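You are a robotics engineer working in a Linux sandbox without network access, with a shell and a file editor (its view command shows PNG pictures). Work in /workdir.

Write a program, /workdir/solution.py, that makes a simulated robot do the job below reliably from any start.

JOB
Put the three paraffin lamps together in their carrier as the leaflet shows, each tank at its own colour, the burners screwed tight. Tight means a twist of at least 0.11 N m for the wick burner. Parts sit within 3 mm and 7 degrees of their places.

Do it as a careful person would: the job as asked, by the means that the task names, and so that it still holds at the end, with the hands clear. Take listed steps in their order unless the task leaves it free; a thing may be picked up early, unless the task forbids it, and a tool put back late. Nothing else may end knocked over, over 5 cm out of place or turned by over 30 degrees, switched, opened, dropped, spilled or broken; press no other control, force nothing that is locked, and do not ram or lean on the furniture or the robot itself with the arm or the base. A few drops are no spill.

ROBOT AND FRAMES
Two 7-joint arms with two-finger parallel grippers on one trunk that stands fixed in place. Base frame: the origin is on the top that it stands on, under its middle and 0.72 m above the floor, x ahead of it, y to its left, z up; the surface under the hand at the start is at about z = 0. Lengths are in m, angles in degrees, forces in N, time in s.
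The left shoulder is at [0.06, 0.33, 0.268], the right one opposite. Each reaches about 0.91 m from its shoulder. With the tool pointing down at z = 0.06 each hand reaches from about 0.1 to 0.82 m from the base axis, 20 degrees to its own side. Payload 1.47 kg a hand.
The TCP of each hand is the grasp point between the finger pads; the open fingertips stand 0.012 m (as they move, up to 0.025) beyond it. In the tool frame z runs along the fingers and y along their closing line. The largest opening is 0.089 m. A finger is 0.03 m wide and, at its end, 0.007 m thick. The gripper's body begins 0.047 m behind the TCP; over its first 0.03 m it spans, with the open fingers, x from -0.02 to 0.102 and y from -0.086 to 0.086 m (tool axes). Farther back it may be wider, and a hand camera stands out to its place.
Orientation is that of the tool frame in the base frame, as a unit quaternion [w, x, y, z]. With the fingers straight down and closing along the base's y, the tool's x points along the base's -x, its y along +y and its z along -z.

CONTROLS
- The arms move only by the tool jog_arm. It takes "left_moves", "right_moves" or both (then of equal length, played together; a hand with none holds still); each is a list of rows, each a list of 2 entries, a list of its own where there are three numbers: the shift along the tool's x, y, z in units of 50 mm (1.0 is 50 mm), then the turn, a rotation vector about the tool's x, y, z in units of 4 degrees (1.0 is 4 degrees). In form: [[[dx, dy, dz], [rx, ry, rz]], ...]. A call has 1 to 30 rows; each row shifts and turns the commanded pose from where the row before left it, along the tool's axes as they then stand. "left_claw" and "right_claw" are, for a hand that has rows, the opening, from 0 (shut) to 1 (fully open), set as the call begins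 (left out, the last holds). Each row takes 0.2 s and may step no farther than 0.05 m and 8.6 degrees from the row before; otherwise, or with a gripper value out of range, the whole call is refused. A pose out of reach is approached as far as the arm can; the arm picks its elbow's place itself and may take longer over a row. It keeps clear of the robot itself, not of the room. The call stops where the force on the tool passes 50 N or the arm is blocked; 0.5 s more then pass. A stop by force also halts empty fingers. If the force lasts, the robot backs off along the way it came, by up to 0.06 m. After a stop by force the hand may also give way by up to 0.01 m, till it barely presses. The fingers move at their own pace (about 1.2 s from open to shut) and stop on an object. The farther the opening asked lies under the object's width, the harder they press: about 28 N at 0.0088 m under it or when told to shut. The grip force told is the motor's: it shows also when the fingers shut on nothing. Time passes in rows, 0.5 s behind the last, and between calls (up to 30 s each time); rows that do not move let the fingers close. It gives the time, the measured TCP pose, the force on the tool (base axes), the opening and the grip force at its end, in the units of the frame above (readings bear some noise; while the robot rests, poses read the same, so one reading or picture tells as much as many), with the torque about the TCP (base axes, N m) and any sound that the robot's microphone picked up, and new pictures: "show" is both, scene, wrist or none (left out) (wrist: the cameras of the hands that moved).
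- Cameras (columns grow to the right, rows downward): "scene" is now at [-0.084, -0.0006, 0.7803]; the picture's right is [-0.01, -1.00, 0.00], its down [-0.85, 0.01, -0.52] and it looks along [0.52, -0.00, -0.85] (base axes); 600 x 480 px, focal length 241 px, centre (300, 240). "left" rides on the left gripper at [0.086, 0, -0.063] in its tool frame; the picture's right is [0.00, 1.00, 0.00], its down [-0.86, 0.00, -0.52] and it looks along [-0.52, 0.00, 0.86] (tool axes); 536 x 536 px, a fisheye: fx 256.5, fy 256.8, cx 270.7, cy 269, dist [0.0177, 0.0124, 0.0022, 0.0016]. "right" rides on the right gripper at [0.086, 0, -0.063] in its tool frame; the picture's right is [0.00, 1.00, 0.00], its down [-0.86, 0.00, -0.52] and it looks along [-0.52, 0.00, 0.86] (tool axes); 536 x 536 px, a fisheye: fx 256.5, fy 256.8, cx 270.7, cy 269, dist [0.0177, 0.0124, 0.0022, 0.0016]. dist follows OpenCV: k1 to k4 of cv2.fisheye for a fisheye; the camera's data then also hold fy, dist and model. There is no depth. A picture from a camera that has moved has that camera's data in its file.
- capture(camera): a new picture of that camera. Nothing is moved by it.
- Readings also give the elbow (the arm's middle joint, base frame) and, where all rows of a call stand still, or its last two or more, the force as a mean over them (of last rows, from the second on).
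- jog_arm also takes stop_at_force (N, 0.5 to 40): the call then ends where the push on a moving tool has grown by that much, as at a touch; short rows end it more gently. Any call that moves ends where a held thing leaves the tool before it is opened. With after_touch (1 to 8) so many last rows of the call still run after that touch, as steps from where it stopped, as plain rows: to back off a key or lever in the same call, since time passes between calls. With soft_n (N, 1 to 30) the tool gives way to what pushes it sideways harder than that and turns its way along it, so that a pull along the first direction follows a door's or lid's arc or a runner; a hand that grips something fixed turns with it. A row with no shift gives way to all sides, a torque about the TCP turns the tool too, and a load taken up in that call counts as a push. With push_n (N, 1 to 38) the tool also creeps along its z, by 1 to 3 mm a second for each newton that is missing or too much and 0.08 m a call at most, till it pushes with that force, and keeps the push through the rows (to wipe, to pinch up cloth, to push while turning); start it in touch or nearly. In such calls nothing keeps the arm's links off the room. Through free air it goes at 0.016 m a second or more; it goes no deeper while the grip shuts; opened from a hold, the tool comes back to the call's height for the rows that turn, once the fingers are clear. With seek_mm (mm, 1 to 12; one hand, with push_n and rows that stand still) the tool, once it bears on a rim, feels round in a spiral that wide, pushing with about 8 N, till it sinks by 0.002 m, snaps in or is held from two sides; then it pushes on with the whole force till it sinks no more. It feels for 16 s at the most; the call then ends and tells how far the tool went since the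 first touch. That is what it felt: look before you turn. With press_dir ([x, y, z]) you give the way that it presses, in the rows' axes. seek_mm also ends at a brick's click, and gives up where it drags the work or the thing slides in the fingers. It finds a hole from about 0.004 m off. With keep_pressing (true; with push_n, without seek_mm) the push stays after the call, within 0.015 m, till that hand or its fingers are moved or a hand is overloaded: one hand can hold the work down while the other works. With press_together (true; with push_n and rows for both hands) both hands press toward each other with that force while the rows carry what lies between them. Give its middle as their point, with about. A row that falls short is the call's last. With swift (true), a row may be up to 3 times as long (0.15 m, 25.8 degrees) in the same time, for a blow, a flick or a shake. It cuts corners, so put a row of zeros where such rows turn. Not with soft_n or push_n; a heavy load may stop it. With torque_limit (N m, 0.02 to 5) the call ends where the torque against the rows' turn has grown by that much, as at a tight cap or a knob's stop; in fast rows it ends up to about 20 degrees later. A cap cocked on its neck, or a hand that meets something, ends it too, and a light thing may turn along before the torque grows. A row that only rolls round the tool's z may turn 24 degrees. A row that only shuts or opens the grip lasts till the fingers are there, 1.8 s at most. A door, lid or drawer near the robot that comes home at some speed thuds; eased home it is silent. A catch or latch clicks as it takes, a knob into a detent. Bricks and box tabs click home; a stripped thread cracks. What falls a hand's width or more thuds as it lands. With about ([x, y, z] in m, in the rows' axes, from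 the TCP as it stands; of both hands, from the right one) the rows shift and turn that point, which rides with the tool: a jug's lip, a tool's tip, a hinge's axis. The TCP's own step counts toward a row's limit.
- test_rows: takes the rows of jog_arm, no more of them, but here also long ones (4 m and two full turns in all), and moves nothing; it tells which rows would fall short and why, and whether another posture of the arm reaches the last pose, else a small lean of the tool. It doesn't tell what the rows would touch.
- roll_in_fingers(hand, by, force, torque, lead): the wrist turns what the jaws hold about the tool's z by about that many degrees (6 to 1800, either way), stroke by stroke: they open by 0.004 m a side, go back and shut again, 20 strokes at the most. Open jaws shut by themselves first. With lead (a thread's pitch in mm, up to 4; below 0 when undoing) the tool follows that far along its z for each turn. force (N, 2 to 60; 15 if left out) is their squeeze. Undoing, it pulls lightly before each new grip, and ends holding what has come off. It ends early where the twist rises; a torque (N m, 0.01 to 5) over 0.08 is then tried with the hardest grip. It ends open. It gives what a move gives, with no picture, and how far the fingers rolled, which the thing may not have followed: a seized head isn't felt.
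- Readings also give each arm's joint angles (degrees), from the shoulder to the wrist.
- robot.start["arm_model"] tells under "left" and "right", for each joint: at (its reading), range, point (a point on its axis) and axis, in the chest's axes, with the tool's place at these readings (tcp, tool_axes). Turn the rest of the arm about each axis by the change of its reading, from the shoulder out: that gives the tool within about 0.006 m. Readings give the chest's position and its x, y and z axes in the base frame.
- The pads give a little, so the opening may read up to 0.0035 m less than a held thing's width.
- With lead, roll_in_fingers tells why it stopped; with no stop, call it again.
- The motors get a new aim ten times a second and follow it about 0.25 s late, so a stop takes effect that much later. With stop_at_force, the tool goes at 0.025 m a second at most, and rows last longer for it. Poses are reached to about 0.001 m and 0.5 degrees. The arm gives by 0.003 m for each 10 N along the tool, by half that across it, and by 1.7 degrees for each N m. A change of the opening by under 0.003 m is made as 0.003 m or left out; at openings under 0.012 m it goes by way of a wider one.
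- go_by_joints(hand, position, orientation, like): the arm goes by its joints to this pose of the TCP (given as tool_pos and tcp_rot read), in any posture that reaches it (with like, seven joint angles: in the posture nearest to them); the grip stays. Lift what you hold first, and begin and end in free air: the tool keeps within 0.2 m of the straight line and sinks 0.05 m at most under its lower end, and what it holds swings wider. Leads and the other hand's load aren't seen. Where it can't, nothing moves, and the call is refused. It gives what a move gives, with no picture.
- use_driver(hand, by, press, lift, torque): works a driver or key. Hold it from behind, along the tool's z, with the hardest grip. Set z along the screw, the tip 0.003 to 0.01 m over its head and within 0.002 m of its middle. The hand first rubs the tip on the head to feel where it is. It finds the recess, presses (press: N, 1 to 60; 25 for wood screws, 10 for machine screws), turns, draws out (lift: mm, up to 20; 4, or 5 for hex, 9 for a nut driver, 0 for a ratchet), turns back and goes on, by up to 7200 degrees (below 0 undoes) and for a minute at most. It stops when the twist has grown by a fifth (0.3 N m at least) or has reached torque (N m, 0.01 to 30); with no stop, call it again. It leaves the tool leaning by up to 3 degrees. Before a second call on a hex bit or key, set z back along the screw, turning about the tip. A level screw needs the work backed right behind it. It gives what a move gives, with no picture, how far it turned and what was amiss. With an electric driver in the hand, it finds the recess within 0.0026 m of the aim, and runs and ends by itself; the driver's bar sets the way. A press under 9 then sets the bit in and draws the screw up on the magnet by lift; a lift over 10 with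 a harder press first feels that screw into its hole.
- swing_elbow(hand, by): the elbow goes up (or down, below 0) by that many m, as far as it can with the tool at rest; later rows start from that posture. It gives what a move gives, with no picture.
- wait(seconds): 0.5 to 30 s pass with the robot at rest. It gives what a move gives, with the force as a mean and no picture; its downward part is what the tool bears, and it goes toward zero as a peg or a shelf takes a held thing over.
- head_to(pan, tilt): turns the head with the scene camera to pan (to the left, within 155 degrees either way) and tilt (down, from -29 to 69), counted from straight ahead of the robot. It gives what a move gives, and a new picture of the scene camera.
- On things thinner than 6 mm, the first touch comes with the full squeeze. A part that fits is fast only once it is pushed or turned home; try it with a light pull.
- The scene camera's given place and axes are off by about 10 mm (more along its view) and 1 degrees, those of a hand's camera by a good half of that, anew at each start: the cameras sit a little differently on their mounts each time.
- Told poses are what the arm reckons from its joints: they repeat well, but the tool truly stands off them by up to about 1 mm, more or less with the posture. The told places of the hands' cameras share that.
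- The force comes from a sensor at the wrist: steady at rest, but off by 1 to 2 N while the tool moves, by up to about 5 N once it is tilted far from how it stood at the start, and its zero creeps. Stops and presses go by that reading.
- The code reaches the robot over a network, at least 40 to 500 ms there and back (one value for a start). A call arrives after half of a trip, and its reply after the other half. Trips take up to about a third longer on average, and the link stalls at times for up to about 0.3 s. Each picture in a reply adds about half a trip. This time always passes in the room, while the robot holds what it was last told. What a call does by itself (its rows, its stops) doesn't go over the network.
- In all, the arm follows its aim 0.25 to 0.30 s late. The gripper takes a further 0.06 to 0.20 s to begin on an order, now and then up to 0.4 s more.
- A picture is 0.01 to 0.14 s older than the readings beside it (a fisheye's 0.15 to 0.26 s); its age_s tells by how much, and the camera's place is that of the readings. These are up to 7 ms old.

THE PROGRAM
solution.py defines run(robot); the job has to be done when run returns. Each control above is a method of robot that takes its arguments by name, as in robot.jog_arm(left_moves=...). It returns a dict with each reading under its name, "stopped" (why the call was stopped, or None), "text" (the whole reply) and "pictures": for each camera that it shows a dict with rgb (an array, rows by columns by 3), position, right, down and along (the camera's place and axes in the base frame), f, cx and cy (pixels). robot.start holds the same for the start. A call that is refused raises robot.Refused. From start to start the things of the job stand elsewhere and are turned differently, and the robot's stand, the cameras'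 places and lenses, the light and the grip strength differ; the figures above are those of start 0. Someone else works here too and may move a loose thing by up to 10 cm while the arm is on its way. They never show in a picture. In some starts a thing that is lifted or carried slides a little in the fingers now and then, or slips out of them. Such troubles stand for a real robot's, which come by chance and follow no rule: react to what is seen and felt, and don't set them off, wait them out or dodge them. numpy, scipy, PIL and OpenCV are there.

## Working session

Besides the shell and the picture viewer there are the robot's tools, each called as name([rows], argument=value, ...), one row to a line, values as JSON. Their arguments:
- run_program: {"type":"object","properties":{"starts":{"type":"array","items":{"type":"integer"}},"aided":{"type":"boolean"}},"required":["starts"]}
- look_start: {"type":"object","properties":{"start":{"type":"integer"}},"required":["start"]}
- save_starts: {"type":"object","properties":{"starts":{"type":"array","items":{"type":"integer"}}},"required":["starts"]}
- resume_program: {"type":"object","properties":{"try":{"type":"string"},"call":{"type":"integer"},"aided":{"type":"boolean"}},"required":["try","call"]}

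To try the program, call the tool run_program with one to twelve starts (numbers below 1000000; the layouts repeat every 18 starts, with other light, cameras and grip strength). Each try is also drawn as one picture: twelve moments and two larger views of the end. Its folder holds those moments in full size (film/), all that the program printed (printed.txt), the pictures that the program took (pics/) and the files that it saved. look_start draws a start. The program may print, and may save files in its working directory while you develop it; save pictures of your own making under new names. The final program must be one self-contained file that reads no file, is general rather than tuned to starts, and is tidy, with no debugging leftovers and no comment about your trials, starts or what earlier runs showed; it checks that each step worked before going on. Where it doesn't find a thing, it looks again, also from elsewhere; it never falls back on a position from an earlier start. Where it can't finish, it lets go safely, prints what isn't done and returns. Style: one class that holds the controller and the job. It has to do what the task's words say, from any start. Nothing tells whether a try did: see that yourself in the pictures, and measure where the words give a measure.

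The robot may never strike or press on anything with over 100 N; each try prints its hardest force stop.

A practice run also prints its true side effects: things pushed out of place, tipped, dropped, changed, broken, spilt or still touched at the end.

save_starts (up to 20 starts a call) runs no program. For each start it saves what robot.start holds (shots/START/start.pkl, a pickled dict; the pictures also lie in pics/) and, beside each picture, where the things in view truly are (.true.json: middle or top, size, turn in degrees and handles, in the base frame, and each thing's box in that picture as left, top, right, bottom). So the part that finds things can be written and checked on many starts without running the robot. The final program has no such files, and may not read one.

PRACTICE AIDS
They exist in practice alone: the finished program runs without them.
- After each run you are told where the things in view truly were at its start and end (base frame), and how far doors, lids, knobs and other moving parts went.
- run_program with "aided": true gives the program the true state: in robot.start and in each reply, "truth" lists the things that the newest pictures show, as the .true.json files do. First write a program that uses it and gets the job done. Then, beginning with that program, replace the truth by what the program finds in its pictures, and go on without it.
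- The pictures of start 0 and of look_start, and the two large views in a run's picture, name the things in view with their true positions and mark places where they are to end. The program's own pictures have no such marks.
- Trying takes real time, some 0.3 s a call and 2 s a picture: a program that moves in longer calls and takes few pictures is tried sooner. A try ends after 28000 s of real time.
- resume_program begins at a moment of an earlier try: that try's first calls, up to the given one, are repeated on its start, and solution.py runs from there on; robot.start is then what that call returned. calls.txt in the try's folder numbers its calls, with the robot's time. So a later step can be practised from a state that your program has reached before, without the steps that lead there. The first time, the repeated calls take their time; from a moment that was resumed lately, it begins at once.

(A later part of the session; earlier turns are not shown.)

run_program(starts=[228,229,230,231,232,233,239,257,275,240,241,242])

```text
start 228: the program ran to its end; ended at 1154 s after 456 calls; force stops 0; side effects: none; picture: runs/030_start228/film.png
truly, at the start (base frame, m): lamp carrier middle [0.26, 0.115, 0.026], turned -90.0 degrees; red lamp tank middle [0.301, 0.496, 0.031], turned -90.0 degrees; flame dome middle [0.265, -0.145, 0.021], turned -171.0 degrees; glass chimney middle [0.555, -0.279, 0.048], turned -37.0 degrees; reflector middle [0.211, -0.287, 0.055], turned -90.0 degrees; green lamp tank middle [0.448, 0.504, 0.028], turned -22.0 degrees; flame dome middle [0.356, -0.226, 0.021], turned -127.0 degrees; glass chimney middle [0.3, -0.203, 0.056], turned -90.0 degrees; reflector middle [0.299, -0.287, 0.055], turned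 -90.0 degrees; blue lamp tank middle [0.199, 0.513, 0.031], turned 31.0 degrees; flame dome middle [0.179, -0.404, 0.013], turned -99.0 degrees; glass chimney middle [0.065, -0.222, 0.048], turned 175.0 degrees; reflector middle [0.387, -0.287, 0.055], turned -90.0 degrees; wick burner middle [0.2, 0.443, 0.024], turned -114.0 degrees; wick burner middle [0.294, 0.441, 0.024], turned -108.0 degrees; wick burner middle [0.454, 0.414, 0.016], turned 75.0 degrees
truly, at the end (base frame, m): lamp carrier middle [0.26, 0.115, 0.026], turned -91.0 degrees; red lamp tank middle [0.262, 0.211, 0.037], turned -90.0 degrees; flame dome middle [0.256, 0.211, 0.084], turned -129.0 degrees; glass chimney middle [0.256, 0.115, 0.119], turned 22.0 degrees; reflector middle [0.287, 0.019, 0.083], turned 90.0 degrees; green lamp tank middle [0.261, 0.116, 0.037], turned -90.0 degrees; flame dome middle [0.255, 0.116, 0.084], turned -88.0 degrees; glass chimney middle [0.255, 0.02, 0.119], turned -21.0 degrees; reflector middle [0.289, 0.115, 0.083], turned -90.0 degrees; blue lamp tank middle [0.26, 0.019, 0.037], turned -90.0 degrees; flame dome middle [0.255, 0.019, 0.084], turned -45.0 degrees; glass chimney middle [0.256, 0.211, 0.119], turned 111.0 degrees; reflector middle [0.288, 0.211, 0.083], turned -90.0 degrees; wick burner middle [0.256, 0.116, 0.063], turned 174.0 degrees; wick burner middle [0.255, 0.019, 0.063], turned 147.0 degrees; wick burner middle [0.256, 0.211, 0.063], turned 5.0 degrees
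truly, parts that move: left curtain slides from 0 (shut) to 566 (open) mm: 480.9 at the start, 480.9 to 480.9 on the way, 480.9 at the end
The three lamps are put together.

start 229: the program ran to its end; ended at 1187 s after 446 calls; force stops 0; side effects: none; picture: runs/030_start229/film.png
truly, at the start (base frame, m): lamp carrier middle [0.26, 0.115, 0.026], turned -90.0 degrees; red lamp tank middle [0.299, 0.513, 0.031], turned -92.0 degrees; flame dome middle [0.44, -0.145, 0.017], turned 89.0 degrees; glass chimney middle [0.334, -0.38, 0.048], turned 125.0 degrees; reflector middle [0.211, -0.287, 0.055], turned -90.0 degrees; green lamp tank middle [0.413, 0.485, 0.031], turned 100.0 degrees; flame dome middle [0.266, -0.103, 0.017], turned -160.0 degrees; glass chimney middle [0.3, -0.203, 0.056], turned -90.0 degrees; reflector middle [0.299, -0.287, 0.055], turned -90.0 degrees; blue lamp tank middle [0.159, 0.555, 0.029], turned 157.0 degrees; flame dome middle [0.35, -0.073, 0.013], turned 175.0 degrees; glass chimney middle [0.537, -0.214, 0.02], turned -87.0 degrees; reflector middle [0.387, -0.287, 0.055], turned -90.0 degrees; wick burner middle [0.207, 0.415, 0.041], turned -92.0 degrees; wick burner middle [0.276, 0.361, 0.019], turned 169.0 degrees; wick burner middle [0.432, 0.369, 0.019], turned -83.0 degrees
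truly, at the end (base frame, m): lamp carrier middle [0.26, 0.115, 0.026], turned -90.0 degrees; red lamp tank middle [0.261, 0.211, 0.037], turned -89.0 degrees; flame dome middle [0.257, 0.02, 0.084], turned 121.0 degrees; glass chimney middle [0.255, 0.115, 0.119], turned -135.0 degrees; reflector middle [0.289, 0.211, 0.083], turned 91.0 degrees; green lamp tank middle [0.26, 0.114, 0.037], turned -90.0 degrees; flame dome middle [0.255, 0.212, 0.084], turned -150.0 degrees; glass chimney middle [0.255, 0.212, 0.119], turned -10.0 degrees; reflector middle [0.287, 0.115, 0.083], turned -90.0 degrees; blue lamp tank middle [0.262, 0.02, 0.037], turned -90.0 degrees; flame dome middle [0.255, 0.115, 0.084], turned -170.0 degrees; glass chimney middle [0.257, 0.02, 0.119], turned -170.0 degrees; reflector middle [0.289, 0.02, 0.083], turned -90.0 degrees; wick burner middle [0.257, 0.02, 0.063], turned -132.0 degrees; wick burner middle [0.255, 0.114, 0.063], turned 74.0 degrees; wick burner middle [0.256, 0.211, 0.063], turned 19.0 degrees
The three lamps are put together.

start 230: the program ran to its end; ended at 1119 s after 381 calls; force stops 0; side effects: none; picture: runs/030_start230/film.png
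truly, at the start (base frame, m): lamp carrier middle [0.31, -0.035, 0.026], turned -90.0 degrees; red lamp tank middle [0.358, 0.468, 0.023], turned 131.0 degrees; flame dome middle [0.571, -0.363, 0.013], turned -124.0 degrees; glass chimney middle [0.599, -0.529, 0.048], turned 37.0 degrees; reflector middle [0.261, -0.437, 0.055], turned -90.0 degrees; green lamp tank middle [0.49, 0.416, 0.027], turned 71.0 degrees; flame dome middle [0.184, -0.386, 0.013], turned -76.0 degrees; glass chimney middle [0.35, -0.353, 0.056], turned -90.0 degrees; reflector middle [0.349, -0.437, 0.055], turned -90.0 degrees; blue lamp tank middle [0.237, 0.336, 0.031], turned -84.0 degrees; flame dome middle [0.371, -0.556, 0.013], turned 122.0 degrees; glass chimney middle [0.525, -0.449, 0.048], turned 126.0 degrees; reflector middle [0.437, -0.437, 0.055], turned -90.0 degrees; wick burner middle [0.262, 0.243, 0.041], turned -90.0 degrees; wick burner middle [0.378, 0.293, 0.024], turned 161.0 degrees; wick burner middle [0.492, 0.201, 0.016], turned -49.0 degrees
truly, at the end (base frame, m): lamp carrier middle [0.31, -0.035, 0.026], turned -91.0 degrees; red lamp tank middle [0.312, 0.061, 0.037], turned -89.0 degrees; flame dome middle [0.306, 0.062, 0.084], turned -64.0 degrees; glass chimney middle [0.305, -0.131, 0.119], turned 97.0 degrees; reflector middle [0.338, 0.062, 0.083], turned -90.0 degrees; green lamp tank middle [0.311, -0.034, 0.037], turned -90.0 degrees; flame dome middle [0.304, -0.132, 0.084], turned 5.0 degrees; glass chimney middle [0.306, 0.062, 0.119], turned -30.0 degrees; reflector middle [0.34, -0.035, 0.083], turned -90.0 degrees; blue lamp tank middle [0.31, -0.131, 0.037], turned -90.0 degrees; flame dome middle [0.305, -0.035, 0.084], turned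 -160.0 degrees; glass chimney middle [0.306, -0.034, 0.119], turned -174.0 degrees; reflector middle [0.337, -0.131, 0.083], turned -90.0 degrees; wick burner middle [0.305, -0.131, 0.063], turned -109.0 degrees; wick burner middle [0.306, -0.034, 0.063], turned 40.0 degrees; wick burner middle [0.307, 0.061, 0.063], turned -96.0 degrees
The three lamps are put together.

start 231: the program ran to its end; ended at 1048 s after 383 calls; force stops 0; side effects: none; picture: runs/030_start231/film.png
truly, at the start (base frame, m): lamp carrier middle [0.26, -0.185, 0.026], turned -90.0 degrees; red lamp tank middle [0.27, 0.241, 0.031], turned 51.0 degrees; flame dome middle [0.363, -0.431, 0.021], turned -110.0 degrees; glass chimney middle [0.463, -0.708, 0.048], turned -15.0 degrees; reflector middle [0.211, -0.587, 0.055], turned -90.0 degrees; green lamp tank middle [0.517, 0.169, 0.023], turned -168.0 degrees; flame dome middle [0.398, -0.706, 0.013], turned 37.0 degrees; glass chimney middle [0.3, -0.503, 0.056], turned -90.0 degrees; reflector middle [0.299, -0.587, 0.055], turned -90.0 degrees; blue lamp tank middle [0.075, 0.178, 0.023], turned -8.0 degrees; flame dome middle [0.141, -0.586, 0.013], turned 58.0 degrees; glass chimney middle [0.194, -0.674, 0.048], turned -70.0 degrees; reflector middle [0.387, -0.587, 0.055], turned -90.0 degrees; wick burner middle [0.212, 0.093, 0.041], turned -90.0 degrees; wick burner middle [0.3, 0.093, 0.041], turned -90.0 degrees; wick burner middle [0.346, 0.139, 0.024], turned -176.0 degrees
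truly, at the end (base frame, m): lamp carrier middle [0.26, -0.185, 0.026], turned -90.0 degrees; red lamp tank middle [0.261, -0.089, 0.037], turned -89.0 degrees; flame dome middle [0.256, -0.089, 0.084], turned -50.0 degrees; glass chimney middle [0.256, -0.282, 0.119], turned -14.0 degrees; reflector middle [0.287, -0.088, 0.083], turned 91.0 degrees; green lamp tank middle [0.262, -0.184, 0.037], turned -89.0 degrees; flame dome middle [0.256, -0.281, 0.084], turned 116.0 degrees; glass chimney middle [0.256, -0.088, 0.119], turned -9.0 degrees; reflector middle [0.289, -0.184, 0.083], turned -89.0 degrees; blue lamp tank middle [0.262, -0.281, 0.037], turned -89.0 degrees; flame dome middle [0.256, -0.185, 0.084], turned 158.0 degrees; glass chimney middle [0.256, -0.184, 0.119], turned 31.0 degrees; reflector middle [0.289, -0.281, 0.083], turned -89.0 degrees; wick burner middle [0.256, -0.281, 0.063], turned -109.0 degrees; wick burner middle [0.256, -0.185, 0.063], turned -108.0 degrees; wick burner middle [0.256, -0.089, 0.063], turned 73.0 degrees
The three lamps are put together.

start 232: the program ran to its end; ended at 1139 s after 451 calls; force stops 0; side effects: none; picture: runs/030_start232/film.png
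truly, at the start (base frame, m): lamp carrier middle [0.31, 0.015, 0.026], turned -90.0 degrees; red lamp tank middle [0.311, 0.404, 0.031], turned -26.0 degrees; flame dome middle [0.512, -0.374, 0.013], turned -125.0 degrees; glass chimney middle [0.353, -0.233, 0.056], turned -34.0 degrees; reflector middle [0.257, -0.394, 0.055], turned -88.0 degrees; green lamp tank middle [0.457, 0.468, 0.028], turned 130.0 degrees; flame dome middle [0.406, -0.097, 0.013], turned 106.0 degrees; glass chimney middle [0.343, -0.306, 0.056], turned -88.0 degrees; reflector middle [0.345, -0.39, 0.055], turned -88.0 degrees; blue lamp tank middle [0.3, 0.519, 0.023], turned -7.0 degrees; flame dome middle [0.318, -0.42, 0.021], turned 102.0 degrees; glass chimney middle [0.586, -0.367, 0.048], turned -19.0 degrees; reflector middle [0.433, -0.387, 0.055], turned -88.0 degrees; wick burner middle [0.244, 0.342, 0.024], turned -65.0 degrees; wick burner middle [0.35, 0.293, 0.041], turned -90.0 degrees; wick burner middle [0.523, 0.346, 0.016], turned -67.0 degrees
truly, at the end (base frame, m): lamp carrier middle [0.31, 0.015, 0.026], turned -90.0 degrees; red lamp tank middle [0.311, 0.111, 0.037], turned -89.0 degrees; flame dome middle [0.304, 0.015, 0.084], turned -70.0 degrees; glass chimney middle [0.305, 0.112, 0.119], turned 30.0 degrees; reflector middle [0.338, -0.081, 0.083], turned -90.0 degrees; green lamp tank middle [0.311, 0.015, 0.037], turned -90.0 degrees; flame dome middle [0.305, 0.111, 0.084], turned 118.0 degrees; glass chimney middle [0.305, 0.015, 0.119], turned -27.0 degrees; reflector middle [0.339, 0.014, 0.083], turned -90.0 degrees; blue lamp tank middle [0.31, -0.082, 0.037], turned -90.0 degrees; flame dome middle [0.305, -0.082, 0.084], turned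 161.0 degrees; glass chimney middle [0.305, -0.082, 0.119], turned 22.0 degrees; reflector middle [0.338, 0.112, 0.083], turned -89.0 degrees; wick burner middle [0.305, 0.015, 0.063], turned 171.0 degrees; wick burner middle [0.305, -0.082, 0.063], turned -148.0 degrees; wick burner middle [0.306, 0.111, 0.063], turned 21.0 degrees
The three lamps are put together.

start 233: the program ran to its end; ended at 1050 s after 428 calls; force stops 0; side effects: none; picture: runs/030_start233/film.png
truly, at the start (base frame, m): lamp carrier middle [0.31, -0.035, 0.026], turned -90.0 degrees; red lamp tank middle [0.398, 0.412, 0.028], turned -2.0 degrees; flame dome middle [0.289, -0.35, 0.021], turned -45.0 degrees; glass chimney middle [0.399, -0.15, 0.048], turned -82.0 degrees; reflector middle [0.261, -0.437, 0.055], turned -90.0 degrees; green lamp tank middle [0.511, 0.333, 0.027], turned -132.0 degrees; flame dome middle [0.175, -0.45, 0.013], turned -87.0 degrees; glass chimney middle [0.35, -0.353, 0.056], turned -90.0 degrees; reflector middle [0.349, -0.437, 0.055], turned -90.0 degrees; blue lamp tank middle [0.247, 0.419, 0.028], turned 165.0 degrees; flame dome middle [0.404, -0.295, 0.021], turned -42.0 degrees; glass chimney middle [0.586, -0.311, 0.021], turned -67.0 degrees; reflector middle [0.437, -0.437, 0.055], turned -90.0 degrees; wick burner middle [0.24, 0.299, 0.024], turned 54.0 degrees; wick burner middle [0.35, 0.243, 0.041], turned -90.0 degrees; wick burner middle [0.438, 0.243, 0.041], turned -90.0 degrees
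truly, at the end (base frame, m): lamp carrier middle [0.31, -0.035, 0.026], turned -90.0 degrees; red lamp tank middle [0.312, 0.062, 0.037], turned -90.0 degrees; flame dome middle [0.306, -0.034, 0.084], turned 15.0 degrees; glass chimney middle [0.306, 0.062, 0.119], turned -63.0 degrees; reflector middle [0.339, -0.131, 0.083], turned -90.0 degrees; green lamp tank middle [0.311, -0.035, 0.037], turned -89.0 degrees; flame dome middle [0.306, -0.13, 0.084], turned 11.0 degrees; glass chimney middle [0.307, -0.034, 0.119], turned -28.0 degrees; reflector middle [0.338, -0.034, 0.083], turned -90.0 degrees; blue lamp tank middle [0.312, -0.131, 0.037], turned -90.0 degrees; flame dome middle [0.306, 0.062, 0.084], turned -3.0 degrees; glass chimney middle [0.306, -0.13, 0.119], turned -127.0 degrees; reflector middle [0.338, 0.062, 0.083], turned -90.0 degrees; wick burner middle [0.306, 0.062, 0.063], turned 14.0 degrees; wick burner middle [0.307, -0.131, 0.063], turned -125.0 degrees; wick burner middle [0.306, -0.035, 0.063], turned -127.0 degrees
The three lamps are put together.

start 239: the program ran to its end; ended at 1074 s after 364 calls; force stops 0; side effects: none; picture: runs/030_start239/film.png
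truly, at the start (base frame, m): lamp carrier middle [0.26, 0.115, 0.026], turned -90.0 degrees; red lamp tank middle [0.285, 0.5, 0.031], turned -91.0 degrees; flame dome middle [0.288, -0.075, 0.013], turned -10.0 degrees; glass chimney middle [0.217, -0.381, 0.048], turned -69.0 degrees; reflector middle [0.211, -0.287, 0.055], turned -90.0 degrees; green lamp tank middle [0.397, 0.488, 0.031], turned -20.0 degrees; flame dome middle [0.2, -0.206, 0.021], turned 47.0 degrees; glass chimney middle [0.3, -0.203, 0.056], turned -90.0 degrees; reflector middle [0.299, -0.287, 0.055], turned -90.0 degrees; blue lamp tank middle [0.176, 0.523, 0.031], turned 143.0 degrees; flame dome middle [0.523, -0.222, 0.013], turned 97.0 degrees; glass chimney middle [0.551, -0.317, 0.048], turned -43.0 degrees; reflector middle [0.387, -0.287, 0.055], turned -90.0 degrees; wick burner middle [0.194, 0.402, 0.041], turned -91.0 degrees; wick burner middle [0.325, 0.341, 0.019], turned 103.0 degrees; wick burner middle [0.37, 0.399, 0.041], turned -91.0 degrees
truly, at the end (base frame, m): lamp carrier middle [0.26, 0.115, 0.026], turned -90.0 degrees; red lamp tank middle [0.261, 0.211, 0.037], turned -89.0 degrees; flame dome middle [0.256, 0.211, 0.084], turned -9.0 degrees; glass chimney middle [0.255, 0.018, 0.119], turned 11.0 degrees; reflector middle [0.288, 0.018, 0.083], turned 90.0 degrees; green lamp tank middle [0.261, 0.115, 0.037], turned -89.0 degrees; flame dome middle [0.256, 0.114, 0.084], turned 67.0 degrees; glass chimney middle [0.257, 0.211, 0.119], turned -9.0 degrees; reflector middle [0.288, 0.115, 0.083], turned 90.0 degrees; blue lamp tank middle [0.261, 0.018, 0.037], turned -89.0 degrees; flame dome middle [0.255, 0.018, 0.084], turned 156.0 degrees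; glass chimney middle [0.256, 0.115, 0.119], turned 17.0 degrees; reflector middle [0.288, 0.212, 0.083], turned -90.0 degrees; wick burner middle [0.256, 0.018, 0.063], turned -170.0 degrees; wick burner middle [0.256, 0.211, 0.063], turned -39.0 degrees; wick burner middle [0.256, 0.115, 0.063], turned -149.0 degrees
The three lamps are put together.

start 257: the program ran to its end; ended at 954 s after 385 calls; force stops 0; side effects: none; picture: runs/030_start257/film.png
truly, at the start (base frame, m): lamp carrier middle [0.26, 0.115, 0.026], turned -90.0 degrees; red lamp tank middle [0.285, 0.5, 0.031], turned -91.0 degrees; flame dome middle [0.288, -0.075, 0.013], turned -10.0 degrees; glass chimney middle [0.217, -0.381, 0.048], turned -69.0 degrees; reflector middle [0.211, -0.287, 0.055], turned -90.0 degrees; green lamp tank middle [0.397, 0.488, 0.031], turned -20.0 degrees; flame dome middle [0.2, -0.206, 0.021], turned 47.0 degrees; glass chimney middle [0.3, -0.203, 0.056], turned -90.0 degrees; reflector middle [0.299, -0.287, 0.055], turned -90.0 degrees; blue lamp tank middle [0.176, 0.523, 0.031], turned 143.0 degrees; flame dome middle [0.523, -0.222, 0.013], turned 97.0 degrees; glass chimney middle [0.551, -0.317, 0.048], turned -43.0 degrees; reflector middle [0.387, -0.287, 0.055], turned -90.0 degrees; wick burner middle [0.194, 0.402, 0.041], turned -91.0 degrees; wick burner middle [0.325, 0.341, 0.019], turned 103.0 degrees; wick burner middle [0.37, 0.399, 0.041], turned -91.0 degrees
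truly, at the end (base frame, m): lamp carrier middle [0.26, 0.115, 0.026], turned -90.0 degrees; red lamp tank middle [0.261, 0.211, 0.037], turned -90.0 degrees; flame dome middle [0.255, 0.212, 0.084], turned -11.0 degrees; glass chimney middle [0.255, 0.019, 0.119], turned 12.0 degrees; reflector middle [0.287, 0.212, 0.083], turned 90.0 degrees; green lamp tank middle [0.261, 0.115, 0.037], turned -89.0 degrees; flame dome middle [0.256, 0.116, 0.084], turned 67.0 degrees; glass chimney middle [0.256, 0.212, 0.119], turned 16.0 degrees; reflector middle [0.288, 0.116, 0.083], turned -90.0 degrees; blue lamp tank middle [0.261, 0.019, 0.037], turned -89.0 degrees; flame dome middle [0.255, 0.02, 0.084], turned 156.0 degrees; glass chimney middle [0.256, 0.115, 0.119], turned 17.0 degrees; reflector middle [0.287, 0.02, 0.083], turned -90.0 degrees; wick burner middle [0.256, 0.019, 0.063], turned -167.0 degrees; wick burner middle [0.256, 0.211, 0.063], turned -33.0 degrees; wick burner middle [0.256, 0.115, 0.063], turned -148.0 degrees
The three lamps are put together.

start 275: the program ran to its end; ended at 1120 s after 453 calls; force stops 0; side effects: none; picture: runs/030_start275/film.png
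truly, at the start (base frame, m): lamp carrier middle [0.26, 0.115, 0.026], turned -90.0 degrees; red lamp tank middle [0.285, 0.5, 0.031], turned -91.0 degrees; flame dome middle [0.288, -0.075, 0.013], turned -10.0 degrees; glass chimney middle [0.217, -0.381, 0.048], turned -69.0 degrees; reflector middle [0.211, -0.287, 0.055], turned -90.0 degrees; green lamp tank middle [0.397, 0.488, 0.031], turned -20.0 degrees; flame dome middle [0.2, -0.206, 0.021], turned 47.0 degrees; glass chimney middle [0.3, -0.203, 0.056], turned -90.0 degrees; reflector middle [0.299, -0.287, 0.055], turned -90.0 degrees; blue lamp tank middle [0.176, 0.523, 0.031], turned 143.0 degrees; flame dome middle [0.523, -0.222, 0.013], turned 97.0 degrees; glass chimney middle [0.551, -0.317, 0.048], turned -43.0 degrees; reflector middle [0.387, -0.287, 0.055], turned -90.0 degrees; wick burner middle [0.194, 0.402, 0.041], turned -91.0 degrees; wick burner middle [0.325, 0.341, 0.019], turned 103.0 degrees; wick burner middle [0.37, 0.399, 0.041], turned -91.0 degrees
truly, at the end (base frame, m): lamp carrier middle [0.26, 0.115, 0.026], turned -90.0 degrees; red lamp tank middle [0.262, 0.212, 0.037], turned -90.0 degrees; flame dome middle [0.256, 0.211, 0.084], turned -10.0 degrees; glass chimney middle [0.255, 0.018, 0.119], turned 11.0 degrees; reflector middle [0.287, 0.018, 0.083], turned 90.0 degrees; green lamp tank middle [0.261, 0.115, 0.037], turned -90.0 degrees; flame dome middle [0.255, 0.114, 0.084], turned 66.0 degrees; glass chimney middle [0.257, 0.212, 0.119], turned -10.0 degrees; reflector middle [0.288, 0.114, 0.083], turned -90.0 degrees; blue lamp tank middle [0.261, 0.019, 0.037], turned -90.0 degrees; flame dome middle [0.256, 0.018, 0.084], turned 156.0 degrees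; glass chimney middle [0.256, 0.115, 0.119], turned 17.0 degrees; reflector middle [0.29, 0.212, 0.083], turned -90.0 degrees; wick burner middle [0.255, 0.019, 0.063], turned -170.0 degrees; wick burner middle [0.256, 0.212, 0.063], turned -35.0 degrees; wick burner middle [0.256, 0.115, 0.063], turned -151.0 degrees
The three lamps are put together.

start 240: the program ran to its end; ended at 1045 s after 372 calls; force stops 0; side effects: none; picture: runs/030_start240/film.png
truly, at the start (base frame, m): lamp carrier middle [0.26, -0.085, 0.026], turned -90.0 degrees; red lamp tank middle [0.315, 0.325, 0.031], turned -92.0 degrees; flame dome middle [0.201, -0.644, 0.013], turned -40.0 degrees; glass chimney middle [0.119, -0.618, 0.048], turned -169.0 degrees; reflector middle [0.211, -0.487, 0.055], turned -90.0 degrees; green lamp tank middle [0.457, 0.313, 0.028], turned -26.0 degrees; flame dome middle [0.466, -0.598, 0.013], turned -36.0 degrees; glass chimney middle [0.3, -0.403, 0.056], turned -90.0 degrees; reflector middle [0.299, -0.487, 0.055], turned -90.0 degrees; blue lamp tank middle [0.227, 0.328, 0.031], turned -92.0 degrees; flame dome middle [0.349, -0.208, 0.013], turned 168.0 degrees; glass chimney middle [0.567, -0.443, 0.048], turned 47.0 degrees; reflector middle [0.387, -0.487, 0.055], turned -90.0 degrees; wick burner middle [0.223, 0.228, 0.041], turned -92.0 degrees; wick burner middle [0.372, 0.113, 0.016], turned 11.0 degrees; wick burner middle [0.399, 0.222, 0.041], turned -92.0 degrees
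truly, at the end (base frame, m): lamp carrier middle [0.26, -0.085, 0.026], turned -90.0 degrees; red lamp tank middle [0.261, 0.01, 0.037], turned -90.0 degrees; flame dome middle [0.256, -0.18, 0.084], turned 55.0 degrees; glass chimney middle [0.257, -0.18, 0.119], turned -108.0 degrees; reflector middle [0.288, 0.01, 0.083], turned -90.0 degrees; green lamp tank middle [0.261, -0.085, 0.037], turned -89.0 degrees; flame dome middle [0.256, -0.086, 0.084], turned 43.0 degrees; glass chimney middle [0.256, 0.01, 0.119], turned -10.0 degrees; reflector middle [0.286, -0.085, 0.083], turned -89.0 degrees; blue lamp tank middle [0.262, -0.181, 0.037], turned -89.0 degrees; flame dome middle [0.256, 0.01, 0.084], turned -174.0 degrees; glass chimney middle [0.256, -0.085, 0.119], turned 108.0 degrees; reflector middle [0.288, -0.18, 0.083], turned -90.0 degrees; wick burner middle [0.255, -0.085, 0.063], turned -71.0 degrees; wick burner middle [0.256, 0.01, 0.063], turned 78.0 degrees; wick burner middle [0.256, -0.181, 0.063], turned -151.0 degrees
The three lamps are put together.

start 241: the program ran to its end; ended at 966 s after 366 calls; force stops 0; side effects: none; picture: runs/030_start241/film.png
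truly, at the start (base frame, m): lamp carrier middle [0.31, -0.085, 0.026], turned -90.0 degrees; red lamp tank middle [0.387, 0.425, 0.023], turned -20.0 degrees; flame dome middle [0.357, -0.582, 0.013], turned 3.0 degrees; glass chimney middle [0.147, -0.593, 0.048], turned 3.0 degrees; reflector middle [0.261, -0.487, 0.055], turned -90.0 degrees; green lamp tank middle [0.492, 0.35, 0.029], turned 144.0 degrees; flame dome middle [0.437, -0.4, 0.021], turned -130.0 degrees; glass chimney middle [0.35, -0.403, 0.056], turned -90.0 degrees; reflector middle [0.349, -0.487, 0.055], turned -90.0 degrees; blue lamp tank middle [0.284, 0.336, 0.031], turned -170.0 degrees; flame dome middle [0.395, -0.285, 0.013], turned 83.0 degrees; glass chimney middle [0.628, -0.536, 0.048], turned 27.0 degrees; reflector middle [0.437, -0.487, 0.055], turned -90.0 degrees; wick burner middle [0.262, 0.193, 0.041], turned -90.0 degrees; wick burner middle [0.35, 0.193, 0.041], turned -90.0 degrees; wick burner middle [0.507, 0.138, 0.016], turned -32.0 degrees
truly, at the end (base frame, m): lamp carrier middle [0.31, -0.085, 0.026], turned -90.0 degrees; red lamp tank middle [0.311, 0.011, 0.037], turned -89.0 degrees; flame dome middle [0.306, -0.18, 0.084], turned 76.0 degrees; glass chimney middle [0.307, -0.18, 0.119], turned 103.0 degrees; reflector middle [0.338, 0.012, 0.083], turned -90.0 degrees; green lamp tank middle [0.311, -0.084, 0.037], turned -89.0 degrees; flame dome middle [0.305, -0.084, 0.084], turned -72.0 degrees; glass chimney middle [0.305, 0.011, 0.119], turned -25.0 degrees; reflector middle [0.337, -0.085, 0.083], turned -90.0 degrees; blue lamp tank middle [0.311, -0.18, 0.037], turned -89.0 degrees; flame dome middle [0.305, 0.012, 0.084], turned 120.0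 degrees; glass chimney middle [0.305, -0.084, 0.119], turned 88.0 degrees; reflector middle [0.339, -0.18, 0.083], turned -89.0 degrees; wick burner middle [0.306, -0.181, 0.063], turned -128.0 degrees; wick burner middle [0.306, -0.085, 0.063], turned -127.0 degrees; wick burner middle [0.306, 0.011, 0.063], turned -7.0 degrees
The three lamps are put together.

start 242: the program ran to its end; ended at 1105 s after 428 calls; force stops 0; side effects: none; picture: runs/030_start242/film.png
truly, at the start (base frame, m): lamp carrier middle [0.26, -0.035, 0.026], turned -90.0 degrees; red lamp tank middle [0.301, 0.343, 0.031], turned -90.0 degrees; flame dome middle [0.2, -0.548, 0.013], turned -79.0 degrees; glass chimney middle [0.532, -0.401, 0.048], turned 100.0 degrees; reflector middle [0.211, -0.437, 0.055], turned -90.0 degrees; green lamp tank middle [0.452, 0.343, 0.027], turned -108.0 degrees; flame dome middle [0.338, -0.284, 0.021], turned 57.0 degrees; glass chimney middle [0.3, -0.353, 0.056], turned -90.0 degrees; reflector middle [0.299, -0.437, 0.055], turned -90.0 degrees; blue lamp tank middle [0.209, 0.39, 0.031], turned 92.0 degrees; flame dome middle [0.134, -0.459, 0.013], turned 67.0 degrees; glass chimney middle [0.53, -0.327, 0.048], turned 112.0 degrees; reflector middle [0.387, -0.437, 0.055], turned -90.0 degrees; wick burner middle [0.184, 0.293, 0.024], turned 33.0 degrees; wick burner middle [0.329, 0.133, 0.016], turned -170.0 degrees; wick burner middle [0.388, 0.243, 0.041], turned -90.0 degrees
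truly, at the end (base frame, m): lamp carrier middle [0.26, -0.035, 0.026], turned -90.0 degrees; red lamp tank middle [0.261, 0.061, 0.037], turned -89.0 degrees; flame dome middle [0.256, -0.036, 0.084], turned 19.0 degrees; glass chimney middle [0.256, -0.13, 0.119], turned 139.0 degrees; reflector middle [0.288, 0.061, 0.083], turned 90.0 degrees; green lamp tank middle [0.261, -0.036, 0.037], turned -90.0 degrees; flame dome middle [0.256, 0.061, 0.084], turned 94.0 degrees; glass chimney middle [0.256, 0.061, 0.119], turned -9.0 degrees; reflector middle [0.289, -0.036, 0.083], turned -90.0 degrees; blue lamp tank middle [0.262, -0.13, 0.037], turned -90.0 degrees; flame dome middle [0.257, -0.13, 0.084], turned -136.0 degrees; glass chimney middle [0.256, -0.036, 0.119], turned 174.0 degrees; reflector middle [0.289, -0.13, 0.083], turned -90.0 degrees; wick burner middle [0.256, 0.061, 0.063], turned 169.0 degrees; wick burner middle [0.255, -0.036, 0.063], turned 15.0 degrees; wick burner middle [0.257, -0.13, 0.063], turned -147.0 degrees
The three lamps are put together.
```

```bash
cd /workdir; for d in runs/029_* runs/030_*; do cmp -s solution.py $d/solution.py && s=same || s=DIFF; echo "$d $s $(wc -l < $d/calls.txt) $(ls $d/pics/*.png | wc -l) $(tail -1 $d/printed.txt)"; done; head -30 runs/030_start228/calls.txt | cut -c1-260; cat dev/sheet2.py
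```

```text
runs/029_start216 same 416 100 The three lamps are put together.
runs/029_start217 same 400 92 The three lamps are put together.
runs/029_start218 same 461 110 The three lamps are put together.
runs/029_start219 same 378 85 The three lamps are put together.
runs/029_start220 same 424 108 The three lamps are put together.
runs/029_start221 same 681 161 The three lamps are put together.
runs/029_start222 same 493 114 The three lamps are put together.
runs/029_start223 same 382 91 The three lamps are put together.
runs/029_start224 same 369 88 The three lamps are put together.
runs/029_start225 same 356 86 The three lamps are put together.
runs/029_start226 same 427 97 The three lamps are put together.
runs/029_start227 same 441 113 The three lamps are put together.
runs/030_start228 same 456 103 The three lamps are put together.
runs/030_start229 same 445 102 The three lamps are put together.
runs/030_start230 same 381 90 The three lamps are put together.
runs/030_start231 same 383 91 The three lamps are put together.
runs/030_start232 same 451 113 The three lamps are put together.
runs/030_start233 same 428 106 The three lamps are put together.
runs/030_start239 same 364 83 The three lamps are put together.
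runs/030_start240 same 372 90 The three lamps are put together.
runs/030_start241 same 365 86 The three lamps are put together.
runs/030_start242 same 428 105 The three lamps are put together.
runs/030_start257 same 384 86 The three lamps are put together.
runs/030_start275 same 453 111 The three lamps are put together.
1 3.4 s go_by_joints
2 4.9 s go_by_joints
3 6.9 s go_by_joints
4 8.7 s go_by_joints
5 10.1 s go_by_joints
6 11.3 s go_by_joints
7 12.2 s jog_arm
8 13.8 s go_by_joints
9 15.5 s go_by_joints
10 16.4 s jog_arm
11 20.1 s go_by_joints
12 23.6 s go_by_joints
13 24.4 s jog_arm
14 26.0 s go_by_joints
15 29.4 s go_by_joints
16 30.2 s jog_arm
17 32.9 s go_by_joints
18 34.7 s go_by_joints
19 37.1 s go_by_joints
20 38.9 s go_by_joints
21 39.8 s jog_arm
22 41.2 s go_by_joints
23 42.1 s jog_arm
24 45.5 s go_by_joints
25 48.8 s go_by_joints
26 49.7 s jog_arm
27 51.4 s go_by_joints
28 52.2 s jog_arm
29 55.2 s go_by_joints
30 56.0 s jog_arm
import sys,glob,cv2,numpy as np,os
run,a,b,size,cols=sys.argv[1],*map(int,sys.argv[2:6])
P=[p for p in sorted(glob.glob(f'/workdir/runs/{run}/pics/*.png')) if a<=int(os.path.basename(p)[:3])<=b and 'scene' not in p]
I=[]
for p in P:
    im=cv2.resize(cv2.imread(p),(size,size),interpolation=cv2.INTER_AREA); cv2.putText(im,os.path.basename(p)[:5],(2,14),0,0.5,(0,255,255),1); I.append(im)
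while len(I)%cols: I.append(0*I[0])
cv2.imwrite('/workdir/view/sheet.png',np.vstack([np.hstack(I[i:i+cols]) for i in range(0,len(I),cols)])); print(len(P))
```

View /workdir/runs/030_start228/film.png

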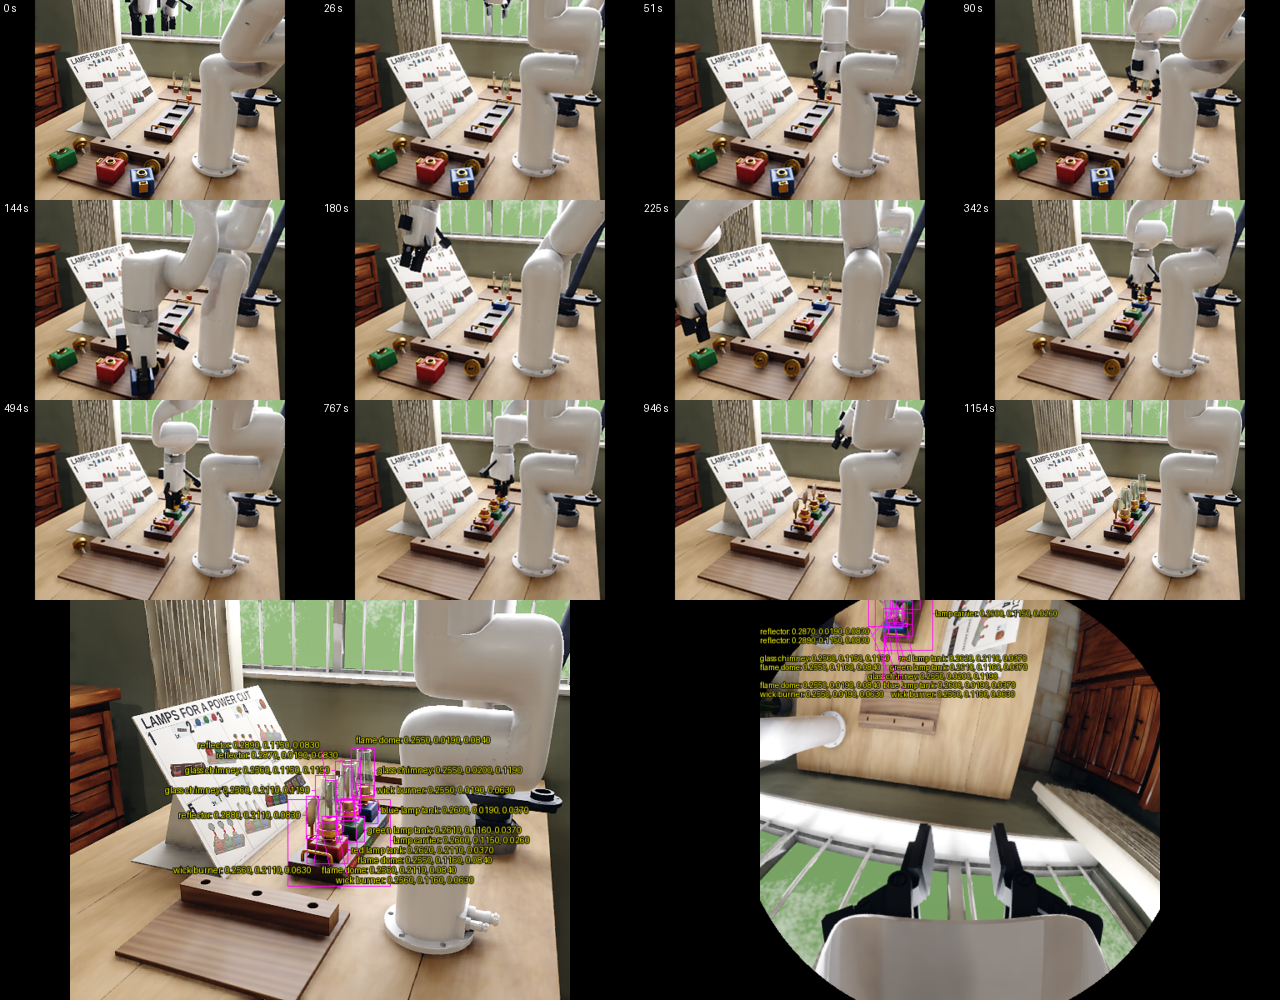

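```bash
cd /workdir; grep -n -i "reflector\|def spins" -A1 src/a_head.py src/b_shapes.py | cut -c1-190 | head -90; ls dev; ls runs/030_start228 runs/030_start228/film; ls runs/030_start228/pics | head -8; cat runs/030_start228/pics/050*.json | head -c 900
```

```text
src/b_shapes.py:17:    "reflector": [box((-0.0008, 0.0008), (-0.0049, 0.0049), (0, 0.042), "brass"),
src/b_shapes.py-18-                  *placed(shift(z=0.0665) @ turn("y", 90), [tube(0.0261, -0.0015, 0.0015), tube(0.0264, 0, 0.0001, "rim")])],
src/b_shapes.py:19:    "fallen reflector": [box((-0.0008, 0.0008), (-0.0049, 0.0049), (0, 0.042), "brass"),
src/b_shapes.py-20-                         *placed(shift(z=0.0665) @ turn("y", 90), [tube(0.0261, -0.0015, 0.0015, "white")])],
--
src/b_shapes.py:49:    "reflector": Record(colour="white", size=0.018, middle=0.0665, tilts=(90,), enough=0.2),
src/b_shapes.py-50-}
--
src/b_shapes.py:57:    "reflector": Record(spins=2, seat=shift(0.032, 0, 0.022), entry=0.018, push=5, slack=0.009),
src/b_shapes.py-58-    "chimney": Record(spins=18, seat=shift(z=0.057), entry=0.025, push=4, slack=0.004),
--
src/b_shapes.py:76:    "reflector": (hold(0.003, (0, 0, 0.068), turn("z", 90) @ DOWNWARD, (50, -1)),
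src/b_shapes.py-77-                  hold(0.0522, (0, 0, 0.0665), DOWNWARD, (70, 90), ((-0.001, 0.0125), (-0.001, -0.0125)), 8, 0.002)),
--
src/b_shapes.py:264:def spins(kind):
src/b_shapes.py-265-    """Turns about its axis under which a part fits its seat alike."""
--
src/b_shapes.py:272:    facing = {"tank": offset[0, 0], "reflector": abs(offset[0, 0])}.get(family(part.kind), 1)
src/b_shapes.py-273-    return np.linalg.norm(offset[:3, 3]) < reach and min(offset[2, 2], facing) > math.cos(math.radians(degrees))
__pycache__
ba.py
base.py
cal.pkl
cal0.py
calall.py
carr.py
carve1.py
chim.py
colours.py
cover.py
crops.py
curt.py
data.py
dplan.py
dplan2.py
draw.py
ed.py
eflat.py
esurv.py
ev_base.py
ev_held.py
ex1.py
ex2.py
ex3.py
ex4.py
ex5.py
final.sh
flat.py
g1.py
g2.py
g3.py
g4.py
geo.py
kin.py
leans.py
lg.sh
m1.py
m2.py
m3.py
m4.py
mkworld.py
mock.py
p1.py
p2.py
p3.py
pv.py
refl1.py
refl2.py
refl3.py
replay.py
shapefit.py
sheet.py
sheet2.py
sim.py
simlog.py
sol013.py
stats.py
surv.py
t_carve.py
t_collect.py
t_curt.py
t_descent.py
t_drop.py
t_job.py
t_log.py
t_probe.py
t_resume.py
t_right.py
t_seek.py
t_stress.py
t_tip.py
tclose.py
tips.py
tplan.py
tpres.py
truth.py
tsurvey.py
v.py
world19.pkl
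world20.pkl
world21.pkl
world23.pkl
world24.pkl
world26.pkl
world27.pkl
world28.pkl
world30.pkl
world31.pkl
world33.pkl
world35.pkl
runs/030_start228:
calls.txt
film
film.png
pics
printed.txt
solution.py

runs/030_start228/film:
00_0s.png
01_26s.png
02_51s.png
03_90s.png
04_144s.png
05_180s.png
06_225s.png
07_342s.png
08_494s.png
09_767s.png
10_946s.png
11_1154s.png
000_left.json
000_left.png
000_right.json
000_right.png
000_scene.json
000_scene.png
008_right.json
008_right.pngcat: 'runs/030_start228/pics/050*.json': No such file or directory
```

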